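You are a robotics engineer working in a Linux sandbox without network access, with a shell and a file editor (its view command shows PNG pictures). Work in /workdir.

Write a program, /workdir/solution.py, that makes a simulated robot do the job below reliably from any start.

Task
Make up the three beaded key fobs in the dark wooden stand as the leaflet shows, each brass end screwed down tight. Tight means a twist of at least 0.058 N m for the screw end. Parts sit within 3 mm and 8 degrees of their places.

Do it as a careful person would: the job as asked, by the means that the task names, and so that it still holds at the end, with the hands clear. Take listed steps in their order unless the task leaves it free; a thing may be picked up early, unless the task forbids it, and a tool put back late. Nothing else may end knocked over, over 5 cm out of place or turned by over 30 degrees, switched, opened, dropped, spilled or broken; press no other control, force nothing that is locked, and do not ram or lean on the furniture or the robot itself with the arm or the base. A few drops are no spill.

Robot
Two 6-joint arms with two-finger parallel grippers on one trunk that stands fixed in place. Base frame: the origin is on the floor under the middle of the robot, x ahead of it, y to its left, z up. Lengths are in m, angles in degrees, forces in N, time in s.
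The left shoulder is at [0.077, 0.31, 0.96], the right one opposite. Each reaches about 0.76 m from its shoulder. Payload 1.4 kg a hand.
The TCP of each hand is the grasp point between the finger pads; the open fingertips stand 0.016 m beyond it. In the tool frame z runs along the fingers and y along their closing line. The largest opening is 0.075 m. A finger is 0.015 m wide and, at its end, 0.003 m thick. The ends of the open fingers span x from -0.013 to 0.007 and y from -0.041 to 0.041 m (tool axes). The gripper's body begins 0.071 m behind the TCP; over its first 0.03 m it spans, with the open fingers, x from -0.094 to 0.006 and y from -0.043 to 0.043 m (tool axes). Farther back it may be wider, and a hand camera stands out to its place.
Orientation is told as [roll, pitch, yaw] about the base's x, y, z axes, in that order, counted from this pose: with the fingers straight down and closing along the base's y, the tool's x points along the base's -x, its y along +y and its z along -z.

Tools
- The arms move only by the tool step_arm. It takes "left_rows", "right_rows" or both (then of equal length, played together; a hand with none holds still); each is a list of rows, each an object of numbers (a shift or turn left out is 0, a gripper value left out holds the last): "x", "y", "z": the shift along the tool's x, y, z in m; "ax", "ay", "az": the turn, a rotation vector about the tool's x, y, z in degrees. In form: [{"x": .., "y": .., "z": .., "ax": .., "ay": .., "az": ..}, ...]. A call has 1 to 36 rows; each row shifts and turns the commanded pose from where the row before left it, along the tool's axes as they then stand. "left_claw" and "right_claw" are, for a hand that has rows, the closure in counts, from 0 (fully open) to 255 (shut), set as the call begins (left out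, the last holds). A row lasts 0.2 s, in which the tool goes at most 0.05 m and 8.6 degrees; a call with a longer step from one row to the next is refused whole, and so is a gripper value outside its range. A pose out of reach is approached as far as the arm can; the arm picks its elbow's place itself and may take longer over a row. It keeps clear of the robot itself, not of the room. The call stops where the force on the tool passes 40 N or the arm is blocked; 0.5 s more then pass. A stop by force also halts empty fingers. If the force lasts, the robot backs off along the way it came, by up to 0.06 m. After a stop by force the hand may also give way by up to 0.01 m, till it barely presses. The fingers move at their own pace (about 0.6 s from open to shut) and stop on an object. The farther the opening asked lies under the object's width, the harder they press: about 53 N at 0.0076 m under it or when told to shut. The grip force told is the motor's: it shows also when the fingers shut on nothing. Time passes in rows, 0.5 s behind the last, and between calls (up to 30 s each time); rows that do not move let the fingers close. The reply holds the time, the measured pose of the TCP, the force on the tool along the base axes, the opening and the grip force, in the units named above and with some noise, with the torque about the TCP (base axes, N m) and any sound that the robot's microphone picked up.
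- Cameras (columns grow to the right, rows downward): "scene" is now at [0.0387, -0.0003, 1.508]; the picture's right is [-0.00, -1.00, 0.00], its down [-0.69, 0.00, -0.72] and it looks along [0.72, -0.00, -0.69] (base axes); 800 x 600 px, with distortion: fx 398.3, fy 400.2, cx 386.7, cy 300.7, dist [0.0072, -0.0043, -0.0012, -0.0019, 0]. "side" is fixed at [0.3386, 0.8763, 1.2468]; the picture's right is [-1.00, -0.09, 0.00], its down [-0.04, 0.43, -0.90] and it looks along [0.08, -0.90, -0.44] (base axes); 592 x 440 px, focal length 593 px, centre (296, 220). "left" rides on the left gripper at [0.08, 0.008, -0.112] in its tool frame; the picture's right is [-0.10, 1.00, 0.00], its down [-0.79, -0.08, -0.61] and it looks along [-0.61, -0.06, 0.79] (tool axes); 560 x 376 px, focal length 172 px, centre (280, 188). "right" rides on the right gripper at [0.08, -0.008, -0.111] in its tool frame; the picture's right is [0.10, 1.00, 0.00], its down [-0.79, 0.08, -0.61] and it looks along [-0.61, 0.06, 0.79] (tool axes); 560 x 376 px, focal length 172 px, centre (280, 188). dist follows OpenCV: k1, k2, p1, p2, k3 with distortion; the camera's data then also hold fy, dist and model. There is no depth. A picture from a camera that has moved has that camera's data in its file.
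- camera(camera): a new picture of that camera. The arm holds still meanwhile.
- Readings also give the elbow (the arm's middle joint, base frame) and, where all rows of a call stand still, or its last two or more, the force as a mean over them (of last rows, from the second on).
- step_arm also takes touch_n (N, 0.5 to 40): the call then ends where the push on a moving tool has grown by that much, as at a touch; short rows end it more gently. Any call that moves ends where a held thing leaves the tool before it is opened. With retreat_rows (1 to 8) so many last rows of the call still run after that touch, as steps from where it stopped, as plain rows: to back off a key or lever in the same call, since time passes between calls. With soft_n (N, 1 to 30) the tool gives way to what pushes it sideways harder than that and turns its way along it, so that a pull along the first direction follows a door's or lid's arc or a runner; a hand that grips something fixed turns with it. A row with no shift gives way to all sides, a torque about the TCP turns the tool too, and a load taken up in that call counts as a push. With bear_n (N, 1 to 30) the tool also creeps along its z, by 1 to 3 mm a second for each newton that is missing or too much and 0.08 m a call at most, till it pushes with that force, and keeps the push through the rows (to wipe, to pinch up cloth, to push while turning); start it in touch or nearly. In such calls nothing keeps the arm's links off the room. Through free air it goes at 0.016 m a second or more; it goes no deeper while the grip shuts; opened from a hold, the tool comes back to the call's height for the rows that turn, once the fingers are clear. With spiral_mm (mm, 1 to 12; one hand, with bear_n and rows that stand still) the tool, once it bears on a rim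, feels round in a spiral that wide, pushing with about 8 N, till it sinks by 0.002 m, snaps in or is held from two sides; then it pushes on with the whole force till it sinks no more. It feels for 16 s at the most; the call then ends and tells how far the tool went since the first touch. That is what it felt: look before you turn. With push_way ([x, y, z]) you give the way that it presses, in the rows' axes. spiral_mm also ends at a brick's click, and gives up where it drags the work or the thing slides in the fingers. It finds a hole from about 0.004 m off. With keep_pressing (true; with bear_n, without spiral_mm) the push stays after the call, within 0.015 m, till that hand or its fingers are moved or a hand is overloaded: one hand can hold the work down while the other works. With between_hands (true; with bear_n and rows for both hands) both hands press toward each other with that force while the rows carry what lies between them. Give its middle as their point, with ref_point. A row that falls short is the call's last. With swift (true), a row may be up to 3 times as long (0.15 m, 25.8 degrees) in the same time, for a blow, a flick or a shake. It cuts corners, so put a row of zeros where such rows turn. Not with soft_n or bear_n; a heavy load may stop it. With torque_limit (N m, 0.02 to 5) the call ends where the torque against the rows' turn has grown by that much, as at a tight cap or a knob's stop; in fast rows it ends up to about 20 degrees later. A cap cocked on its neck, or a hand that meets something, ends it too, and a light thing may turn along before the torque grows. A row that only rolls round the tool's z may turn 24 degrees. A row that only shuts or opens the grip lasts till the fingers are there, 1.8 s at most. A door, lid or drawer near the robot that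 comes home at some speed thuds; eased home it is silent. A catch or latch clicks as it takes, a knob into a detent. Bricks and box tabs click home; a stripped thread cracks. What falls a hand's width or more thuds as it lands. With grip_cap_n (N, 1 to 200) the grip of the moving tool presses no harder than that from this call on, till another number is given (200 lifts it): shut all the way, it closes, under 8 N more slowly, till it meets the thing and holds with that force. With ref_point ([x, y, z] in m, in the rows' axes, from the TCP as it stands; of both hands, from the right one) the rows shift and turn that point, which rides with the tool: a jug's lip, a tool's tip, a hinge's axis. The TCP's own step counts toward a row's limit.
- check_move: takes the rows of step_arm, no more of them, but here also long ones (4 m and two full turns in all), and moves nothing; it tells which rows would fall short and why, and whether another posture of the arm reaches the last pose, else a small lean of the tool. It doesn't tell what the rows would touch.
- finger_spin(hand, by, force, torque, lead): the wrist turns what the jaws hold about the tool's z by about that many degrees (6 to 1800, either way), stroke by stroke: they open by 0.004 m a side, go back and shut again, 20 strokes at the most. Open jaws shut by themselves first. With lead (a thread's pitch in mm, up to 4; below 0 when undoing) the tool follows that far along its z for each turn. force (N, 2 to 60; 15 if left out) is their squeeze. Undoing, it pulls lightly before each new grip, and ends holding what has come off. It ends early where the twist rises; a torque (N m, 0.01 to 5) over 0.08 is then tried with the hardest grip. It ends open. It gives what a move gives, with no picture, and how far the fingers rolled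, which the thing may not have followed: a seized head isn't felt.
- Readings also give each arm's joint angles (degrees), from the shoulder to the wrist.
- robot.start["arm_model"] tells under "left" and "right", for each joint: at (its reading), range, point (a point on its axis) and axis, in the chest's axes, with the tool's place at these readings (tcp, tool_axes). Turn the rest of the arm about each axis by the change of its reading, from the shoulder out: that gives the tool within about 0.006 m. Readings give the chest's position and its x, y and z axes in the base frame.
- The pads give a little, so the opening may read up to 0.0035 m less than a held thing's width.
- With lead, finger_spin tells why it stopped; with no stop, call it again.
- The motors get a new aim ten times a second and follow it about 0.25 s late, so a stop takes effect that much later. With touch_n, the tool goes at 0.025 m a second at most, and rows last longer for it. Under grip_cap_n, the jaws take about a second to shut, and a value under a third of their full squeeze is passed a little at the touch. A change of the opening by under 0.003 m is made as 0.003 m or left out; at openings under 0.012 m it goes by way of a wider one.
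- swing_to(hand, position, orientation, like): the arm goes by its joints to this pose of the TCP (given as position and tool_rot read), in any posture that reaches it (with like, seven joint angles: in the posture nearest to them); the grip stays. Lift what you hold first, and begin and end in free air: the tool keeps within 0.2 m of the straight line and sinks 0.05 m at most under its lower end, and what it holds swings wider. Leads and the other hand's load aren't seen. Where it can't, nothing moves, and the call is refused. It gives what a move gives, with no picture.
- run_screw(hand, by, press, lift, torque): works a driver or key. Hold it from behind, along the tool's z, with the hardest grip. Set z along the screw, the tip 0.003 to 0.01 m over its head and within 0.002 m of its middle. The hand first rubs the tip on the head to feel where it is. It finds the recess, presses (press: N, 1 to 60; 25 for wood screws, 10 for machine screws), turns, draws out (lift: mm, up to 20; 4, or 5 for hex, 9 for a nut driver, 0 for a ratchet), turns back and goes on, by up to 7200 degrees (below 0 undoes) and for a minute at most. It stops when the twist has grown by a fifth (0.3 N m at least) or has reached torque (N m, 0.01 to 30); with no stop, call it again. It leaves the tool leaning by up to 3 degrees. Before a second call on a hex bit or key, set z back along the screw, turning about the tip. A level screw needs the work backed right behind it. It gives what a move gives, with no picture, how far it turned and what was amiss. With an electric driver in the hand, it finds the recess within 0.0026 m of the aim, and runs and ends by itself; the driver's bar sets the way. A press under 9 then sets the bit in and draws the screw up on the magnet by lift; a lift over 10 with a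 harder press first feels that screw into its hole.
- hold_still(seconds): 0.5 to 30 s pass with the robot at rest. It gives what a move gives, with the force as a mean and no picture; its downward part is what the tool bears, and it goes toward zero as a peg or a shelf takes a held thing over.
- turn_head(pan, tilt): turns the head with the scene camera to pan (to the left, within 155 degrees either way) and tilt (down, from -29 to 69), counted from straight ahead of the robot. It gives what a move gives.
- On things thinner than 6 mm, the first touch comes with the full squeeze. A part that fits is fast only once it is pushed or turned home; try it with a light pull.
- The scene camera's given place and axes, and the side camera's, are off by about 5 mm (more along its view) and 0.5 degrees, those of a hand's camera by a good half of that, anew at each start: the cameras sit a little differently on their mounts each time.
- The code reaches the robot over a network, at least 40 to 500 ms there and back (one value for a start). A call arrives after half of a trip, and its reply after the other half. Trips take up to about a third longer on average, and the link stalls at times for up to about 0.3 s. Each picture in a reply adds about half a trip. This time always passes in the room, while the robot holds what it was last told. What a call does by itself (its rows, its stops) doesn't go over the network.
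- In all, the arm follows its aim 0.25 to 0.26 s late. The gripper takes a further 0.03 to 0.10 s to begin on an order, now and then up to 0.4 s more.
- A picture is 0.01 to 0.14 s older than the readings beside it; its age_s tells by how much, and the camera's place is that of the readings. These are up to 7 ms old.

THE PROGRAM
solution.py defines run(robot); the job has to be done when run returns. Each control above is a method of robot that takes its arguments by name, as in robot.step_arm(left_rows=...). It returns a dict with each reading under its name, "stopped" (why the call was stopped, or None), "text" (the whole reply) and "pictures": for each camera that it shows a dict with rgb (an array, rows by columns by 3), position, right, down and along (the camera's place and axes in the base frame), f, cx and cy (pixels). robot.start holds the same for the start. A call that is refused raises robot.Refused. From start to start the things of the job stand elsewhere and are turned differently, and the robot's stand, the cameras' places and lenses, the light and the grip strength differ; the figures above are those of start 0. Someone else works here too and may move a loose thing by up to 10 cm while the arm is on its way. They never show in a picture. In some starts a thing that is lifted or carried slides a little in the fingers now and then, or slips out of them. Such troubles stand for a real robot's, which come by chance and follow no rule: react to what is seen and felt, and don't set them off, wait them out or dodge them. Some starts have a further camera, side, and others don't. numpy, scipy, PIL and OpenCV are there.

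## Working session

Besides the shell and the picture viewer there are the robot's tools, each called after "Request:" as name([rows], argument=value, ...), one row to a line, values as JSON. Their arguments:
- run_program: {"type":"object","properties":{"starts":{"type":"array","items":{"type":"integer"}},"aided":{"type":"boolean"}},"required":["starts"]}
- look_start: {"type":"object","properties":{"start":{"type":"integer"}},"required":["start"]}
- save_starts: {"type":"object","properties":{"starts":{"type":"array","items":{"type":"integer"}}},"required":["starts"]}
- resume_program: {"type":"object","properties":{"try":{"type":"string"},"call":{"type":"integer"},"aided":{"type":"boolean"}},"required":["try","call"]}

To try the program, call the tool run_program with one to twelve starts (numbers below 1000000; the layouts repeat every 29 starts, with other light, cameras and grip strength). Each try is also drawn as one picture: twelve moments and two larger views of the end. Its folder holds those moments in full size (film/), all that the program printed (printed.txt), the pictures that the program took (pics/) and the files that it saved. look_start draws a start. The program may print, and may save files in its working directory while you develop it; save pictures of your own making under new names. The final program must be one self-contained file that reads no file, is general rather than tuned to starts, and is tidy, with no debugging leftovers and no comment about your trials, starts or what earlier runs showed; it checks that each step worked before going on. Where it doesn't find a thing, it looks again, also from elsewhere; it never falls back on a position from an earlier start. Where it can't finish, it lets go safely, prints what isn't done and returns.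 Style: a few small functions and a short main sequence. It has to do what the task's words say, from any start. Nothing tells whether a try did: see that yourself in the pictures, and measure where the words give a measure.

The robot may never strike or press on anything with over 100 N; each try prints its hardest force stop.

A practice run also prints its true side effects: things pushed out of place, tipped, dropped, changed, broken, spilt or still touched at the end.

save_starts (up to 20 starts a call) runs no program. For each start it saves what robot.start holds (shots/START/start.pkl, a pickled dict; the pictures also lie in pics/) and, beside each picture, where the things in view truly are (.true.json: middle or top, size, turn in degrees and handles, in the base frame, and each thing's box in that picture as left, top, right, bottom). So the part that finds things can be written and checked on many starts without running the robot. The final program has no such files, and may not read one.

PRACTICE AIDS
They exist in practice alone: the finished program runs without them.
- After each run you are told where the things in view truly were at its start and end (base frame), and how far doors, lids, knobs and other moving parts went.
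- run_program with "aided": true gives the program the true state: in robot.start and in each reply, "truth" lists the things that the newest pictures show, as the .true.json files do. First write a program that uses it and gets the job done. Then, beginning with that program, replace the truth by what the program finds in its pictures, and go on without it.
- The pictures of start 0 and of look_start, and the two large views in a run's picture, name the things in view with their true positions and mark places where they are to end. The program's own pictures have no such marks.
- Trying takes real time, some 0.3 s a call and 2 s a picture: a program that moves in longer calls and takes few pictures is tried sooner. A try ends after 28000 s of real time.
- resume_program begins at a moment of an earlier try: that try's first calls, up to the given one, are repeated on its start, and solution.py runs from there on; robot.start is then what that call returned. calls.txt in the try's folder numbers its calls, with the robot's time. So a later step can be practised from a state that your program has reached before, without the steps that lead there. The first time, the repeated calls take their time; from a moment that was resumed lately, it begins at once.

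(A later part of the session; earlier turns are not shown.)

Request:
run_program(starts=[116,117,118,119,120,121,122,123,124,125,126,127])

```text
start 116: the program ran to its end; ended at 2054 s after 1265 calls; force stops 0; side effects: none; picture: runs/039_start116/film.png
truly, at the start (base frame, m): bead bar middle [0.472, 0.06, 0.789], turned -85.0 degrees; bead bar middle [0.476, 0.01, 0.789], turned -85.0 degrees; bead bar middle [0.481, -0.04, 0.789], turned -85.0 degrees; black disc bead middle [0.557, 0.319, 0.749], turned 65.0 degrees; orange barrel bead middle [0.449, -0.261, 0.751], turned 111.0 degrees; white disc bead middle [0.514, -0.284, 0.749], turned 111.0 degrees; orange barrel bead middle [0.469, -0.307, 0.751], turned 111.0 degrees; black disc bead middle [0.513, 0.336, 0.749], turned 65.0 degrees; blue barrel bead middle [0.494, -0.246, 0.751], turned 111.0 degrees; white barrel bead middle [0.535, 0.273, 0.751], turned 65.0 degrees; red barrel bead middle [0.493, 0.294, 0.751], turned 65.0 degrees; blue barrel bead middle [0.586, -0.203, 0.751], turned 111.0 degrees; green barrel bead middle [0.445, 0.312, 0.751], turned 65.0 degrees; yellow barrel bead middle [0.601, -0.253, 0.751], turned 111.0 degrees; brown barrel bead middle [0.605, 0.3, 0.751], turned 65.0 degrees; green barrel bead middle [0.537, -0.224, 0.751], turned 111.0 degrees
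truly, at the end (base frame, m): bead bar middle [0.6, 0.085, 0.793], turned -94.0 degrees; bead bar middle [0.6, -0.064, 0.793], turned -93.0 degrees; bead bar middle [0.6, 0.011, 0.793], turned -94.0 degrees; black disc bead middle [0.601, 0.085, 0.776], turned 28.0 degrees; orange barrel bead middle [0.6, 0.085, 0.788], turned 135.0 degrees; white disc bead middle [0.6, 0.085, 0.801], turned 106.0 degrees; orange barrel bead middle [0.6, 0.085, 0.813], turned 141.0 degrees; black disc bead middle [0.6, 0.085, 0.826], turned 33.0 degrees; blue barrel bead middle [0.6, 0.011, 0.823], turned 51.0 degrees; white barrel bead middle [0.6, 0.011, 0.793], turned -19.0 degrees; red barrel bead middle [0.6, 0.01, 0.808], turned -24.0 degrees; blue barrel bead middle [0.6, 0.01, 0.778], turned 100.0 degrees; green barrel bead middle [0.601, -0.065, 0.823], turned -67.0 degrees; yellow barrel bead middle [0.6, -0.065, 0.793], turned 123.0 degrees; brown barrel bead middle [0.6, -0.065, 0.808], turned 12.0 degrees; green barrel bead middle [0.6, -0.065, 0.778], turned 120.0 degrees

start 117: the program ran to its end; ended at 2187 s after 1410 calls; force stops 0; side effects: none; picture: runs/039_start117/film.png
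truly, at the start (base frame, m): bead bar middle [0.505, -0.128, 0.789], turned -64.0 degrees; bead bar middle [0.527, -0.173, 0.789], turned -64.0 degrees; bead bar middle [0.55, -0.218, 0.789], turned -64.0 degrees; black disc bead middle [0.611, 0.14, 0.749], turned 76.0 degrees; orange barrel bead middle [0.488, -0.444, 0.751], turned 115.0 degrees; white disc bead middle [0.555, -0.463, 0.749], turned 115.0 degrees; orange barrel bead middle [0.511, -0.488, 0.751], turned 115.0 degrees; black disc bead middle [0.564, 0.148, 0.749], turned 76.0 degrees; blue barrel bead middle [0.532, -0.426, 0.751], turned 115.0 degrees; white barrel bead middle [0.598, 0.09, 0.751], turned 76.0 degrees; red barrel bead middle [0.553, 0.103, 0.751], turned 76.0 degrees; blue barrel bead middle [0.621, -0.378, 0.751], turned 115.0 degrees; green barrel bead middle [0.502, 0.111, 0.751], turned 76.0 degrees; yellow barrel bead middle [0.639, -0.427, 0.751], turned 115.0 degrees; brown barrel bead middle [0.661, 0.129, 0.751], turned 76.0 degrees; green barrel bead middle [0.574, -0.402, 0.751], turned 115.0 degrees
truly, at the end (base frame, m): bead bar middle [0.65, -0.065, 0.793], turned -93.0 degrees; bead bar middle [0.65, -0.14, 0.793], turned -94.0 degrees; bead bar middle [0.65, -0.215, 0.793], turned -94.0 degrees; black disc bead middle [0.65, -0.065, 0.826], turned 43.0 degrees; orange barrel bead middle [0.65, -0.065, 0.788], turned 154.0 degrees; white disc bead middle [0.65, -0.065, 0.801], turned 178.0 degrees; orange barrel bead middle [0.65, -0.065, 0.813], turned 160.0 degrees; black disc bead middle [0.651, -0.064, 0.776], turned 42.0 degrees; blue barrel bead middle [0.65, -0.14, 0.823], turned 138.0 degrees; white barrel bead middle [0.649, -0.14, 0.793],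 turned 54.0 degrees; red barrel bead middle [0.65, -0.14, 0.808], turned 52.0 degrees; blue barrel bead middle [0.65, -0.14, 0.778], turned 135.0 degrees; green barrel bead middle [0.65, -0.216, 0.823], turned 40.0 degrees; yellow barrel bead middle [0.65, -0.215, 0.793], turned 130.0 degrees; brown barrel bead middle [0.65, -0.216, 0.808], turned 33.0 degrees; green barrel bead middle [0.651, -0.216, 0.778], turned 130.0 degrees
bead 1 of fob 1: no disc is where it was seen

start 118: the program ran to its end; ended at 2232 s after 1365 calls; force stops 0; side effects: none; picture: runs/039_start118/film.png
truly, at the start (base frame, m): bead bar middle [0.455, 0.033, 0.789], turned -89.0 degrees; bead bar middle [0.456, -0.017, 0.789], turned -89.0 degrees; bead bar middle [0.458, -0.067, 0.789], turned -89.0 degrees; black disc bead middle [0.568, 0.224, 0.749], turned 77.0 degrees; orange barrel bead middle [0.465, -0.265, 0.751], turned 77.0 degrees; white disc bead middle [0.505, -0.322, 0.749], turned 77.0 degrees; orange barrel bead middle [0.455, -0.314, 0.751], turned 77.0 degrees; black disc bead middle [0.521, 0.231, 0.749], turned 77.0 degrees; blue barrel bead middle [0.51, -0.278, 0.751], turned 77.0 degrees; white barrel bead middle [0.556, 0.174, 0.751], turned 77.0 degrees; red barrel bead middle [0.511, 0.186, 0.751], turned 77.0 degrees; blue barrel bead middle [0.61, -0.296, 0.751], turned 77.0 degrees; green barrel bead middle [0.459, 0.194, 0.751], turned 77.0 degrees; yellow barrel bead middle [0.594, -0.345, 0.751], turned 77.0 degrees; brown barrel bead middle [0.618, 0.215, 0.751], turned 77.0 degrees; green barrel bead middle [0.558, -0.285, 0.751], turned 77.0 degrees
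truly, at the end (base frame, m): bead bar middle [0.6, -0.165, 0.793], turned -94.0 degrees; bead bar middle [0.6, -0.09, 0.793], turned -93.0 degrees; bead bar middle [0.6, -0.015, 0.793], turned -93.0 degrees; black disc bead middle [0.601, -0.015, 0.776], turned 48.0 degrees; orange barrel bead middle [0.6, -0.015, 0.813], turned 95.0 degrees; white disc bead middle [0.6, -0.015, 0.801], turned 89.0 degrees; orange barrel bead middle [0.601, -0.015, 0.788], turned 102.0 degrees; black disc bead middle [0.6, -0.015, 0.826], turned 49.0 degrees; blue barrel bead middle [0.6, -0.091, 0.823], turned 78.0 degrees; white barrel bead middle [0.6, -0.091, 0.793], turned 36.0 degrees; red barrel bead middle [0.6, -0.091, 0.808], turned 19.0 degrees; blue barrel bead middle [0.6, -0.09, 0.778], turned 92.0 degrees; green barrel bead middle [0.6, -0.165, 0.823], turned 28.0 degrees; yellow barrel bead middle [0.6, -0.165, 0.793], turned 90.0 degrees; brown barrel bead middle [0.6, -0.166, 0.808], turned 23.0 degrees; green barrel bead middle [0.6, -0.166, 0.778], turned 85.0 degrees

start 119: the program ran to its end; ended at 2227 s after 1231 calls; force stops 0; side effects: none; picture: runs/039_start119/film.png
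truly, at the start (base frame, m): bead bar middle [0.502, 0.095, 0.789], turned -93.0 degrees; bead bar middle [0.5, 0.045, 0.789], turned -93.0 degrees; bead bar middle [0.498, -0.005, 0.789], turned -93.0 degrees; black disc bead middle [0.552, 0.315, 0.749], turned 78.0 degrees; orange barrel bead middle [0.441, -0.23, 0.751], turned 73.0 degrees; white disc bead middle [0.478, -0.289, 0.749], turned 73.0 degrees; orange barrel bead middle [0.429, -0.278, 0.751], turned 73.0 degrees; black disc bead middle [0.505, 0.322, 0.749], turned 78.0 degrees; blue barrel bead middle [0.486, -0.246, 0.751], turned 73.0 degrees; white barrel bead middle [0.541, 0.265, 0.751], turned 78.0 degrees; red barrel bead middle [0.496, 0.276, 0.751], turned 78.0 degrees; blue barrel bead middle [0.584, -0.269, 0.751], turned 73.0 degrees; green barrel bead middle [0.444, 0.283, 0.751], turned 78.0 degrees; yellow barrel bead middle [0.565, -0.318, 0.751], turned 73.0 degrees; brown barrel bead middle [0.603, 0.307, 0.751], turned 78.0 degrees; green barrel bead middle [0.533, -0.255, 0.751], turned 73.0 degrees
truly, at the end (base frame, m): bead bar middle [0.6, 0.085, 0.793], turned -94.0 degrees; bead bar middle [0.6, 0.01, 0.793], turned -93.0 degrees; bead bar middle [0.6, -0.065, 0.793], turned -94.0 degrees; black disc bead middle [0.6, 0.086, 0.826], turned 76.0 degrees; orange barrel bead middle [0.6, 0.085, 0.788], turned 98.0 degrees; white disc bead middle [0.6, 0.086, 0.801], turned 99.0 degrees; orange barrel bead middle [0.6, 0.086, 0.813], turned 105.0 degrees; black disc bead middle [0.6, 0.086, 0.776], turned 64.0 degrees; blue barrel bead middle [0.6, 0.009, 0.823], turned 14.0 degrees; white barrel bead middle [0.6, 0.01, 0.793], turned 46.0 degrees; red barrel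 bead middle [0.601, 0.009, 0.808], turned 44.0 degrees; blue barrel bead middle [0.601, 0.009, 0.778], turned 103.0 degrees; green barrel bead middle [0.6, -0.064, 0.823], turned -85.0 degrees; yellow barrel bead middle [0.6, -0.065, 0.793], turned 66.0 degrees; brown barrel bead middle [0.6, -0.065, 0.808], turned -29.0 degrees; green barrel bead middle [0.6, -0.065, 0.778], turned 71.0 degrees
bead 1 of fob 1: no disc is where it was seen

start 120: the program ran to its end; ended at 1916 s after 1240 calls; force stops 0; side effects: none; picture: runs/039_start120/film.png
truly, at the start (base frame, m): bead bar middle [0.508, 0.083, 0.789], turned -89.0 degrees; bead bar middle [0.51, 0.033, 0.789], turned -89.0 degrees; bead bar middle [0.511, -0.017, 0.789], turned -89.0 degrees; black disc bead middle [0.574, 0.238, 0.749], turned 85.0 degrees; orange barrel bead middle [0.443, -0.336, 0.751], turned 117.0 degrees; white disc bead middle [0.511, -0.352, 0.749], turned 117.0 degrees; orange barrel bead middle [0.468, -0.379, 0.751], turned 117.0 degrees; black disc bead middle [0.527, 0.239, 0.749], turned 85.0 degrees; blue barrel bead middle [0.487, -0.316, 0.751], turned 117.0 degrees; white barrel bead middle [0.569, 0.187, 0.751], turned 85.0 degrees; red barrel bead middle [0.522, 0.193, 0.751], turned 85.0 degrees; blue barrel bead middle [0.573, -0.264, 0.751], turned 117.0 degrees; green barrel bead middle [0.471, 0.194, 0.751], turned 85.0 degrees; yellow barrel bead middle [0.593, -0.312, 0.751], turned 117.0 degrees; brown barrel bead middle [0.625, 0.235, 0.751], turned 85.0 degrees; green barrel bead middle [0.527, -0.29, 0.751], turned 117.0 degrees
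truly, at the end (base frame, m): bead bar middle [0.6, 0.035, 0.793], turned -94.0 degrees; bead bar middle [0.6, -0.115, 0.793], turned -94.0 degrees; bead bar middle [0.6, -0.04, 0.793], turned -94.0 degrees; black disc bead middle [0.601, 0.035, 0.776], turned 62.0 degrees; orange barrel bead middle [0.601, 0.035, 0.788], turned 151.0 degrees; white disc bead middle [0.6, 0.035, 0.801], turned 174.0 degrees; orange barrel bead middle [0.6, 0.035, 0.813], turned 143.0 degrees; black disc bead middle [0.601, 0.036, 0.826], turned 46.0 degrees; blue barrel bead middle [0.6, -0.04, 0.823], turned 70.0 degrees; white barrel bead middle [0.6, -0.039, 0.793], turned 62.0 degrees; red barrel bead middle [0.6, -0.039, 0.808], turned 47.0 degrees; blue barrel bead middle [0.6, -0.039, 0.778], turned 130.0 degrees; green barrel bead middle [0.6, -0.114, 0.823], turned -25.0 degrees; yellow barrel bead middle [0.6, -0.115, 0.793], turned 126.0 degrees; brown barrel bead middle [0.6, -0.115, 0.808], turned 20.0 degrees; green barrel bead middle [0.6, -0.115, 0.778], turned 128.0 degrees

start 121: the program ran to its end; ended at 1901 s after 1188 calls; force stops 0; side effects: none; picture: runs/039_start121/film.png
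truly, at the start (base frame, m): bead bar middle [0.434, 0.002, 0.789], turned -95.0 degrees; bead bar middle [0.429, -0.048, 0.789], turned -95.0 degrees; bead bar middle [0.425, -0.098, 0.789], turned -95.0 degrees; black disc bead middle [0.542, 0.327, 0.749], turned 113.0 degrees; orange barrel bead middle [0.389, -0.279, 0.751], turned 111.0 degrees; white disc bead middle [0.454, -0.303, 0.749], turned 111.0 degrees; orange barrel bead middle [0.409, -0.325, 0.751], turned 111.0 degrees; black disc bead middle [0.499, 0.304, 0.749], turned 113.0 degrees; blue barrel bead middle [0.434, -0.265, 0.751], turned 111.0 degrees; white barrel bead middle [0.562, 0.279, 0.751], turned 113.0 degrees; red barrel bead middle [0.518, 0.262, 0.751], turned 113.0 degrees; blue barrel bead middle [0.525, -0.222, 0.751], turned 111.0 degrees; green barrel bead middle [0.472, 0.238, 0.751], turned 113.0 degrees; yellow barrel bead middle [0.54, -0.272, 0.751], turned 111.0 degrees; brown barrel bead middle [0.588, 0.349, 0.751], turned 113.0 degrees; green barrel bead middle [0.476, -0.243, 0.751], turned 111.0 degrees
truly, at the end (base frame, m): bead bar middle [0.55, 0.085, 0.793], turned -94.0 degrees; bead bar middle [0.55, 0.01, 0.793], turned -94.0 degrees; bead bar middle [0.55, -0.065, 0.793], turned -93.0 degrees; black disc bead middle [0.55, 0.084, 0.826], turned 73.0 degrees; orange barrel bead middle [0.55, 0.084, 0.788], turned 134.0 degrees; white disc bead middle [0.55, 0.084, 0.801], turned 172.0 degrees; orange barrel bead middle [0.55, 0.084, 0.813], turned 145.0 degrees; black disc bead middle [0.55, 0.084, 0.776], turned 82.0 degrees; blue barrel bead middle [0.551, 0.009, 0.823], turned 133.0 degrees; white barrel bead middle [0.551, 0.009, 0.793],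 turned 80.0 degrees; red barrel bead middle [0.551, 0.009, 0.808], turned 88.0 degrees; blue barrel bead middle [0.551, 0.009, 0.778], turned 126.0 degrees; green barrel bead middle [0.55, -0.066, 0.823], turned 76.0 degrees; yellow barrel bead middle [0.55, -0.066, 0.793], turned 124.0 degrees; brown barrel bead middle [0.55, -0.065, 0.808], turned 61.0 degrees; green barrel bead middle [0.55, -0.065, 0.778], turned 124.0 degrees

start 122: the program ran to its end; ended at 2270 s after 1256 calls; force stops 0; side effects: none; picture: runs/039_start122/film.png
truly, at the start (base frame, m): bead bar middle [0.536, -0.062, 0.789], turned -87.0 degrees; bead bar middle [0.538, -0.112, 0.789], turned -87.0 degrees; bead bar middle [0.541, -0.162, 0.789], turned -87.0 degrees; black disc bead middle [0.525, 0.275, 0.749], turned 102.0 degrees; orange barrel bead middle [0.476, -0.288, 0.751], turned 70.0 degrees; white disc bead middle [0.509, -0.349, 0.749], turned 70.0 degrees; orange barrel bead middle [0.461, -0.336, 0.751], turned 70.0 degrees; black disc bead middle [0.479, 0.262, 0.749], turned 102.0 degrees; blue barrel bead middle [0.52, -0.307, 0.751], turned 70.0 degrees; white barrel bead middle [0.536, 0.225, 0.751], turned 102.0 degrees; red barrel bead middle [0.49, 0.217, 0.751], turned 102.0 degrees; blue barrel bead middle [0.617, -0.335, 0.751], turned 70.0 degrees; green barrel bead middle [0.44, 0.202, 0.751], turned 102.0 degrees; yellow barrel bead middle [0.595, -0.382, 0.751], turned 70.0 degrees; brown barrel bead middle [0.575, 0.289, 0.751], turned 102.0 degrees; green barrel bead middle [0.566, -0.318, 0.751], turned 70.0 degrees
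truly, at the end (base frame, m): bead bar middle [0.6, 0.035, 0.793], turned -94.0 degrees; bead bar middle [0.6, -0.115, 0.793], turned -94.0 degrees; bead bar middle [0.6, -0.04, 0.793], turned -94.0 degrees; black disc bead middle [0.6, 0.036, 0.776], turned 49.0 degrees; orange barrel bead middle [0.6, 0.035, 0.813], turned 90.0 degrees; white disc bead middle [0.6, 0.035, 0.801], turned 84.0 degrees; orange barrel bead middle [0.6, 0.036, 0.788], turned 97.0 degrees; black disc bead middle [0.6, 0.035, 0.826], turned 72.0 degrees; blue barrel bead middle [0.601, -0.041, 0.823], turned 91.0 degrees; white barrel bead middle [0.601, -0.04, 0.793], turned 85.0 degrees; red barrel bead middle [0.601, -0.04, 0.808], turned 36.0 degrees; blue barrel bead middle [0.601, -0.04, 0.778], turned 95.0 degrees; green barrel bead middle [0.6, -0.115, 0.823], turned 59.0 degrees; yellow barrel bead middle [0.6, -0.115, 0.793], turned 89.0 degrees; brown barrel bead middle [0.6, -0.115, 0.808], turned 32.0 degrees; green barrel bead middle [0.6, -0.115, 0.778], turned 83.0 degrees
bead 1 of fob 1: no disc is where it was seen

start 123: the program ran to its end; ended at 2129 s after 1153 calls; force stops 0; side effects: none; picture: runs/039_start123/film.png
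truly, at the start (base frame, m): bead bar middle [0.443, -0.064, 0.789], turned -91.0 degrees; bead bar middle [0.442, -0.114, 0.789], turned -91.0 degrees; bead bar middle [0.441, -0.164, 0.789], turned -91.0 degrees; black disc bead middle [0.48, 0.113, 0.749], turned 98.0 degrees; orange barrel bead middle [0.376, -0.373, 0.751], turned 89.0 degrees; white disc bead middle [0.427, -0.42, 0.749], turned 89.0 degrees; orange barrel bead middle [0.376, -0.423, 0.751], turned 89.0 degrees; black disc bead middle [0.433, 0.103, 0.749], turned 98.0 degrees; blue barrel bead middle [0.423, -0.377, 0.751], turned 89.0 degrees; white barrel bead middle [0.487, 0.062, 0.751], turned 98.0 degrees; red barrel bead middle [0.44, 0.057, 0.751], turned 98.0 degrees; blue barrel bead middle [0.524, -0.373, 0.751], turned 89.0 degrees; green barrel bead middle [0.39, 0.046, 0.751], turned 98.0 degrees; yellow barrel bead middle [0.519, -0.425, 0.751], turned 89.0 degrees; brown barrel bead middle [0.53, 0.122, 0.751], turned 98.0 degrees; green barrel bead middle [0.471, -0.373, 0.751], turned 89.0 degrees
truly, at the end (base frame, m): bead bar middle [0.55, -0.215, 0.793], turned -94.0 degrees; bead bar middle [0.55, -0.065, 0.793], turned -93.0 degrees; bead bar middle [0.55, -0.14, 0.793], turned -94.0 degrees; black disc bead middle [0.55, -0.066, 0.826], turned 80.0 degrees; orange barrel bead middle [0.55, -0.066, 0.788], turned 120.0 degrees; white disc bead middle [0.55, -0.066, 0.801], turned 129.0 degrees; orange barrel bead middle [0.55, -0.066, 0.813], turned 128.0 degrees; black disc bead middle [0.551, -0.065, 0.776], turned 70.0 degrees; blue barrel bead middle [0.551, -0.14, 0.823], turned 114.0 degrees; white barrel bead middle [0.55, -0.14, 0.793], turned 71.0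 degrees; red barrel bead middle [0.55, -0.14, 0.808], turned 70.0 degrees; blue barrel bead middle [0.551, -0.14, 0.778], turned 109.0 degrees; green barrel bead middle [0.55, -0.215, 0.778], turned 57.0 degrees; yellow barrel bead middle [0.55, -0.216, 0.793], turned 104.0 degrees; brown barrel bead middle [0.551, -0.216, 0.808], turned 62.0 degrees; green barrel bead middle [0.551, -0.216, 0.823], turned 106.0 degrees
bead 3 of fob 1: no disc is where it was seen

start 124: the program ran to its end; ended at 1976 s after 1158 calls; force stops 0; side effects: none; picture: runs/039_start124/film.png
truly, at the start (base frame, m): bead bar middle [0.339, -0.004, 0.789], turned -93.0 degrees; bead bar middle [0.336, -0.054, 0.789], turned -93.0 degrees; bead bar middle [0.334, -0.104, 0.789], turned -93.0 degrees; black disc bead middle [0.431, 0.24, 0.749], turned 108.0 degrees; orange barrel bead middle [0.47, -0.286, 0.751], turned 98.0 degrees; white disc bead middle [0.528, -0.324, 0.749], turned 98.0 degrees; orange barrel bead middle [0.479, -0.335, 0.751], turned 98.0 degrees; black disc bead middle [0.387, 0.222, 0.749], turned 108.0 degrees; blue barrel bead middle [0.517, -0.281, 0.751], turned 98.0 degrees; white barrel bead middle [0.447, 0.191, 0.751], turned 108.0 degrees; red barrel bead middle [0.401, 0.178, 0.751], turned 108.0 degrees; blue barrel bead middle [0.616, -0.261, 0.751], turned 98.0 degrees; green barrel bead middle [0.353, 0.159, 0.751], turned 108.0 degrees; yellow barrel bead middle [0.619, -0.313, 0.751], turned 98.0 degrees; brown barrel bead middle [0.479, 0.257, 0.751], turned 108.0 degrees; green barrel bead middle [0.564, -0.27, 0.751], turned 98.0 degrees
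truly, at the end (base frame, m): bead bar middle [0.5, -0.04, 0.793], turned -92.0 degrees; bead bar middle [0.5, -0.115, 0.793], turned -94.0 degrees; bead bar middle [0.5, 0.035, 0.793], turned -94.0 degrees; black disc bead middle [0.5, 0.035, 0.776], turned 82.0 degrees; orange barrel bead middle [0.5, 0.036, 0.813], turned 128.0 degrees; white disc bead middle [0.5, 0.035, 0.801], turned 144.0 degrees; orange barrel bead middle [0.5, 0.035, 0.788], turned 131.0 degrees; black disc bead middle [0.5, 0.036, 0.826], turned 74.0 degrees; blue barrel bead middle [0.501, -0.041, 0.823], turned 126.0 degrees; white barrel bead middle [0.5, -0.041, 0.793], turned 82.0 degrees; red barrel bead middle [0.501, -0.041, 0.808], turned 81.0 degrees; blue barrel bead middle [0.501, -0.041, 0.778], turned 125.0 degrees; green barrel bead middle [0.5, -0.115, 0.778], turned 71.0 degrees; yellow barrel bead middle [0.5, -0.115, 0.793], turned 122.0 degrees; brown barrel bead middle [0.5, -0.115, 0.808], turned 70.0 degrees; green barrel bead middle [0.5, -0.115, 0.823], turned 122.0 degrees

start 125: the program ran to its end; ended at 1999 s after 1263 calls; force stops 0; side effects: none; picture: runs/039_start125/film.png
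truly, at the start (base frame, m): bead bar middle [0.393, -0.116, 0.789], turned -87.0 degrees; bead bar middle [0.395, -0.166, 0.789], turned -87.0 degrees; bead bar middle [0.397, -0.215, 0.789], turned -87.0 degrees; black disc bead middle [0.502, 0.192, 0.749], turned 83.0 degrees; orange barrel bead middle [0.421, -0.315, 0.751], turned 84.0 degrees; white disc bead middle [0.467, -0.366, 0.749], turned 84.0 degrees; orange barrel bead middle [0.417, -0.365, 0.751], turned 84.0 degrees; black disc bead middle [0.454, 0.194, 0.749], turned 83.0 degrees; blue barrel bead middle [0.467, -0.323, 0.751], turned 84.0 degrees; white barrel bead middle [0.496, 0.141, 0.751], turned 83.0 degrees; red barrel bead middle [0.449, 0.148, 0.751], turned 83.0 degrees; blue barrel bead middle [0.568, -0.328, 0.751], turned 84.0 degrees; green barrel bead middle [0.397, 0.15, 0.751], turned 83.0 degrees; yellow barrel bead middle [0.558, -0.379, 0.751], turned 84.0 degrees; brown barrel bead middle [0.553, 0.189, 0.751], turned 83.0 degrees; green barrel bead middle [0.515, -0.323, 0.751], turned 84.0 degrees
truly, at the end (base frame, m): bead bar middle [0.55, -0.015, 0.793], turned -94.0 degrees; bead bar middle [0.55, -0.089, 0.793], turned -94.0 degrees; bead bar middle [0.55, -0.165, 0.793], turned -94.0 degrees; black disc bead middle [0.55, -0.015, 0.776], turned 60.0 degrees; orange barrel bead middle [0.55, -0.016, 0.788], turned 107.0 degrees; white disc bead middle [0.55, -0.016, 0.801], turned 96.0 degrees; orange barrel bead middle [0.55, -0.016, 0.813], turned 120.0 degrees; black disc bead middle [0.551, -0.015, 0.826], turned 70.0 degrees; blue barrel bead middle [0.55, -0.09, 0.823], turned 99.0 degrees; white barrel bead middle [0.55, -0.09, 0.793], turned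 44.0 degrees; red barrel bead middle [0.55, -0.09, 0.808], turned 51.0 degrees; blue barrel bead middle [0.55, -0.09, 0.778], turned 98.0 degrees; green barrel bead middle [0.55, -0.164, 0.778], turned 41.0 degrees; yellow barrel bead middle [0.549, -0.165, 0.793], turned 101.0 degrees; brown barrel bead middle [0.55, -0.164, 0.808], turned 23.0 degrees; green barrel bead middle [0.549, -0.164, 0.823], turned 96.0 degrees
bead 2 of fob 2: no barrel is where it was seen

start 126: the program ran to its end; ended at 1848 s after 1168 calls; force stops 0; side effects: none; picture: runs/039_start126/film.png
truly, at the start (base frame, m): bead bar middle [0.392, -0.02, 0.789], turned -105.0 degrees; bead bar middle [0.379, -0.068, 0.789], turned -105.0 degrees; bead bar middle [0.365, -0.116, 0.789], turned -105.0 degrees; black disc bead middle [0.431, 0.188, 0.749], turned 85.0 degrees; orange barrel bead middle [0.452, -0.335, 0.751], turned 87.0 degrees; white disc bead middle [0.502, -0.383, 0.749], turned 87.0 degrees; orange barrel bead middle [0.451, -0.385, 0.751], turned 87.0 degrees; black disc bead middle [0.383, 0.189, 0.749], turned 85.0 degrees; blue barrel bead middle [0.499, -0.34, 0.751], turned 87.0 degrees; white barrel bead middle [0.427, 0.137, 0.751], turned 85.0 degrees; red barrel bead middle [0.38, 0.142, 0.751], turned 85.0 degrees; blue barrel bead middle [0.6, -0.34, 0.751], turned 87.0 degrees; green barrel bead middle [0.328, 0.143, 0.751], turned 85.0 degrees; yellow barrel bead middle [0.593, -0.392, 0.751], turned 87.0 degrees; brown barrel bead middle [0.482, 0.186, 0.751], turned 85.0 degrees; green barrel bead middle [0.547, -0.338, 0.751], turned 87.0 degrees
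truly, at the end (base frame, m): bead bar middle [0.5, -0.164, 0.793], turned -94.0 degrees; bead bar middle [0.5, -0.015, 0.793], turned -93.0 degrees; bead bar middle [0.5, -0.09, 0.793], turned -93.0 degrees; black disc bead middle [0.5, -0.016, 0.776], turned 62.0 degrees; orange barrel bead middle [0.5, -0.015, 0.813], turned 122.0 degrees; white disc bead middle [0.5, -0.015, 0.801], turned 141.0 degrees; orange barrel bead middle [0.5, -0.015, 0.788], turned 129.0 degrees; black disc bead middle [0.5, -0.015, 0.826], turned 58.0 degrees; blue barrel bead middle [0.5, -0.09, 0.823], turned 113.0 degrees; white barrel bead middle [0.5, -0.09, 0.793], turned 61.0 degrees; red barrel bead middle [0.5, -0.09, 0.808], turned 51.0 degrees; blue barrel bead middle [0.5, -0.09, 0.778], turned 112.0 degrees; green barrel bead middle [0.5, -0.165, 0.778], turned 40.0 degrees; yellow barrel bead middle [0.5, -0.164, 0.793], turned 115.0 degrees; brown barrel bead middle [0.5, -0.165, 0.808], turned 52.0 degrees; green barrel bead middle [0.5, -0.165, 0.823], turned 105.0 degrees

start 127: the program ran to its end; ended at 2264 s after 1605 calls; force stops 0; side effects: none; picture: runs/039_start127/film.png
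truly, at the start (base frame, m): bead bar middle [0.547, 0.116, 0.789], turned -81.0 degrees; bead bar middle [0.554, 0.066, 0.789], turned -81.0 degrees; bead bar middle [0.562, 0.017, 0.789], turned -81.0 degrees; black disc bead middle [0.573, 0.289, 0.749], turned 97.0 degrees; orange barrel bead middle [0.493, -0.303, 0.751], turned 122.0 degrees; white disc bead middle [0.561, -0.314, 0.749], turned 122.0 degrees; orange barrel bead middle [0.521, -0.345, 0.751], turned 122.0 degrees; black disc bead middle [0.527, 0.28, 0.749], turned 97.0 degrees; blue barrel bead middle [0.534, -0.28, 0.751], turned 122.0 degrees; white barrel bead middle [0.58, 0.238, 0.751], turned 97.0 degrees; red barrel bead middle [0.533, 0.234, 0.751], turned 97.0 degrees; blue barrel bead middle [0.616, -0.221, 0.751], turned 122.0 degrees; green barrel bead middle [0.482, 0.223, 0.751], turned 97.0 degrees; yellow barrel bead middle [0.641, -0.267, 0.751], turned 122.0 degrees; brown barrel bead middle [0.624, 0.298, 0.751], turned 97.0 degrees; green barrel bead middle [0.572, -0.251, 0.751], turned 122.0 degrees
truly, at the end (base frame, m): bead bar middle [0.65, 0.085, 0.793], turned -94.0 degrees; bead bar middle [0.65, -0.065, 0.793], turned -94.0 degrees; bead bar middle [0.65, 0.01, 0.793], turned -94.0 degrees; black disc bead middle [0.65, 0.085, 0.776], turned 75.0 degrees; orange barrel bead middle [0.65, 0.085, 0.813], turned 159.0 degrees; white disc bead middle [0.65, 0.085, 0.801], turned 170.0 degrees; orange barrel bead middle [0.65, 0.086, 0.788], turned 176.0 degrees; black disc bead middle [0.651, 0.085, 0.826], turned 103.0 degrees; blue barrel bead middle [0.651, 0.009, 0.778], turned 139.0 degrees; white barrel bead middle [0.65, 0.009, 0.793], turned 71.0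 degrees; red barrel bead middle [0.65, 0.009, 0.808], turned 59.0 degrees; blue barrel bead middle [0.651, 0.009, 0.823], turned 130.0 degrees; green barrel bead middle [0.651, -0.065, 0.823], turned 48.0 degrees; yellow barrel bead middle [0.65, -0.065, 0.793], turned 128.0 degrees; brown barrel bead middle [0.651, -0.065, 0.808], turned 43.0 degrees; green barrel bead middle [0.65, -0.064, 0.778], turned 134.0 degrees
bead 2 of fob 1: no barrel is where it was seen
```

```bash
cd /workdir && cp solution.py dev/final_v2.py && rm -rf dev/src_v2 && cp -r src dev/src_v2 && cat /tmp/ends.py && ls && python3 /tmp/ends.py 039; ls v
```

```text
import sys,glob,os,json,numpy as np,cv2
sys.path.insert(0,'dev')
rows=[]
for d in sorted(glob.glob('runs/%s_*'%sys.argv[1]),key=lambda d:int(d.split('start')[1])):
    C=[(int(l.split()[0]),float(l.split()[1]),l.split()[-1]) for l in open(d+'/calls.txt') if l.split()[0].isdigit()]
    cams=[c[0] for c in C if c[2]=='camera']
    fs=sorted((f for f in glob.glob(d+'/pics/*.png') if '/000_' not in f),key=lambda f:int(os.path.basename(f).split('_')[0]))
    fs=fs[-len(cams):] if len(fs)>=len(cams) else fs
    after=[b for a,b in zip(cams,cams[1:]) if b-a>55]   # first picture after each long run of strokes
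    after=after[-3:]; ims=[]
    for c in after:
        im=cv2.imread(fs[cams.index(c)-len(cams)])[::-1,::-1]
        im=cv2.resize(im[150:310,230:330],None,fx=1.6,fy=1.6,interpolation=cv2.INTER_CUBIC); ims.append(im)
    im=np.hstack(ims); cv2.putText(im,d.split('_')[1],(3,16),0,0.6,(0,0,255),2); rows.append(np.pad(im,((2,2),(3,3),(0,0))))
    print(d,after,len(C))
cv2.imwrite('v/a.png',np.vstack([np.hstack(rows[i:i+3]) for i in range(0,len(rows),3)]))
__pycache__
dev
pics
runs
shots
solution.py
src
start0
v
runs/039_start116 [952, 1108, 1261] 1265
runs/039_start117 [1112, 1257, 1406] 1410
runs/039_start118 [1024, 1203, 1361] 1365
runs/039_start119 [919, 1075, 1228] 1231
runs/039_start120 [922, 1087, 1235] 1240
runs/039_start121 [890, 1038, 1183] 1188
runs/039_start122 [922, 1085, 1253] 1256
runs/039_start123 [873, 1010, 1149] 1153
runs/039_start124 [876, 1016, 1153] 1158
runs/039_start125 [933, 1095, 1259] 1263
runs/039_start126 [875, 1021, 1165] 1168
runs/039_start127 [1225, 1430, 1602] 1605
a.png
a.py
b.png
b.py
d2.pkl
d3.pkl
data.pkl
leaf.py
scenes.pkl
scenes36.pkl
```

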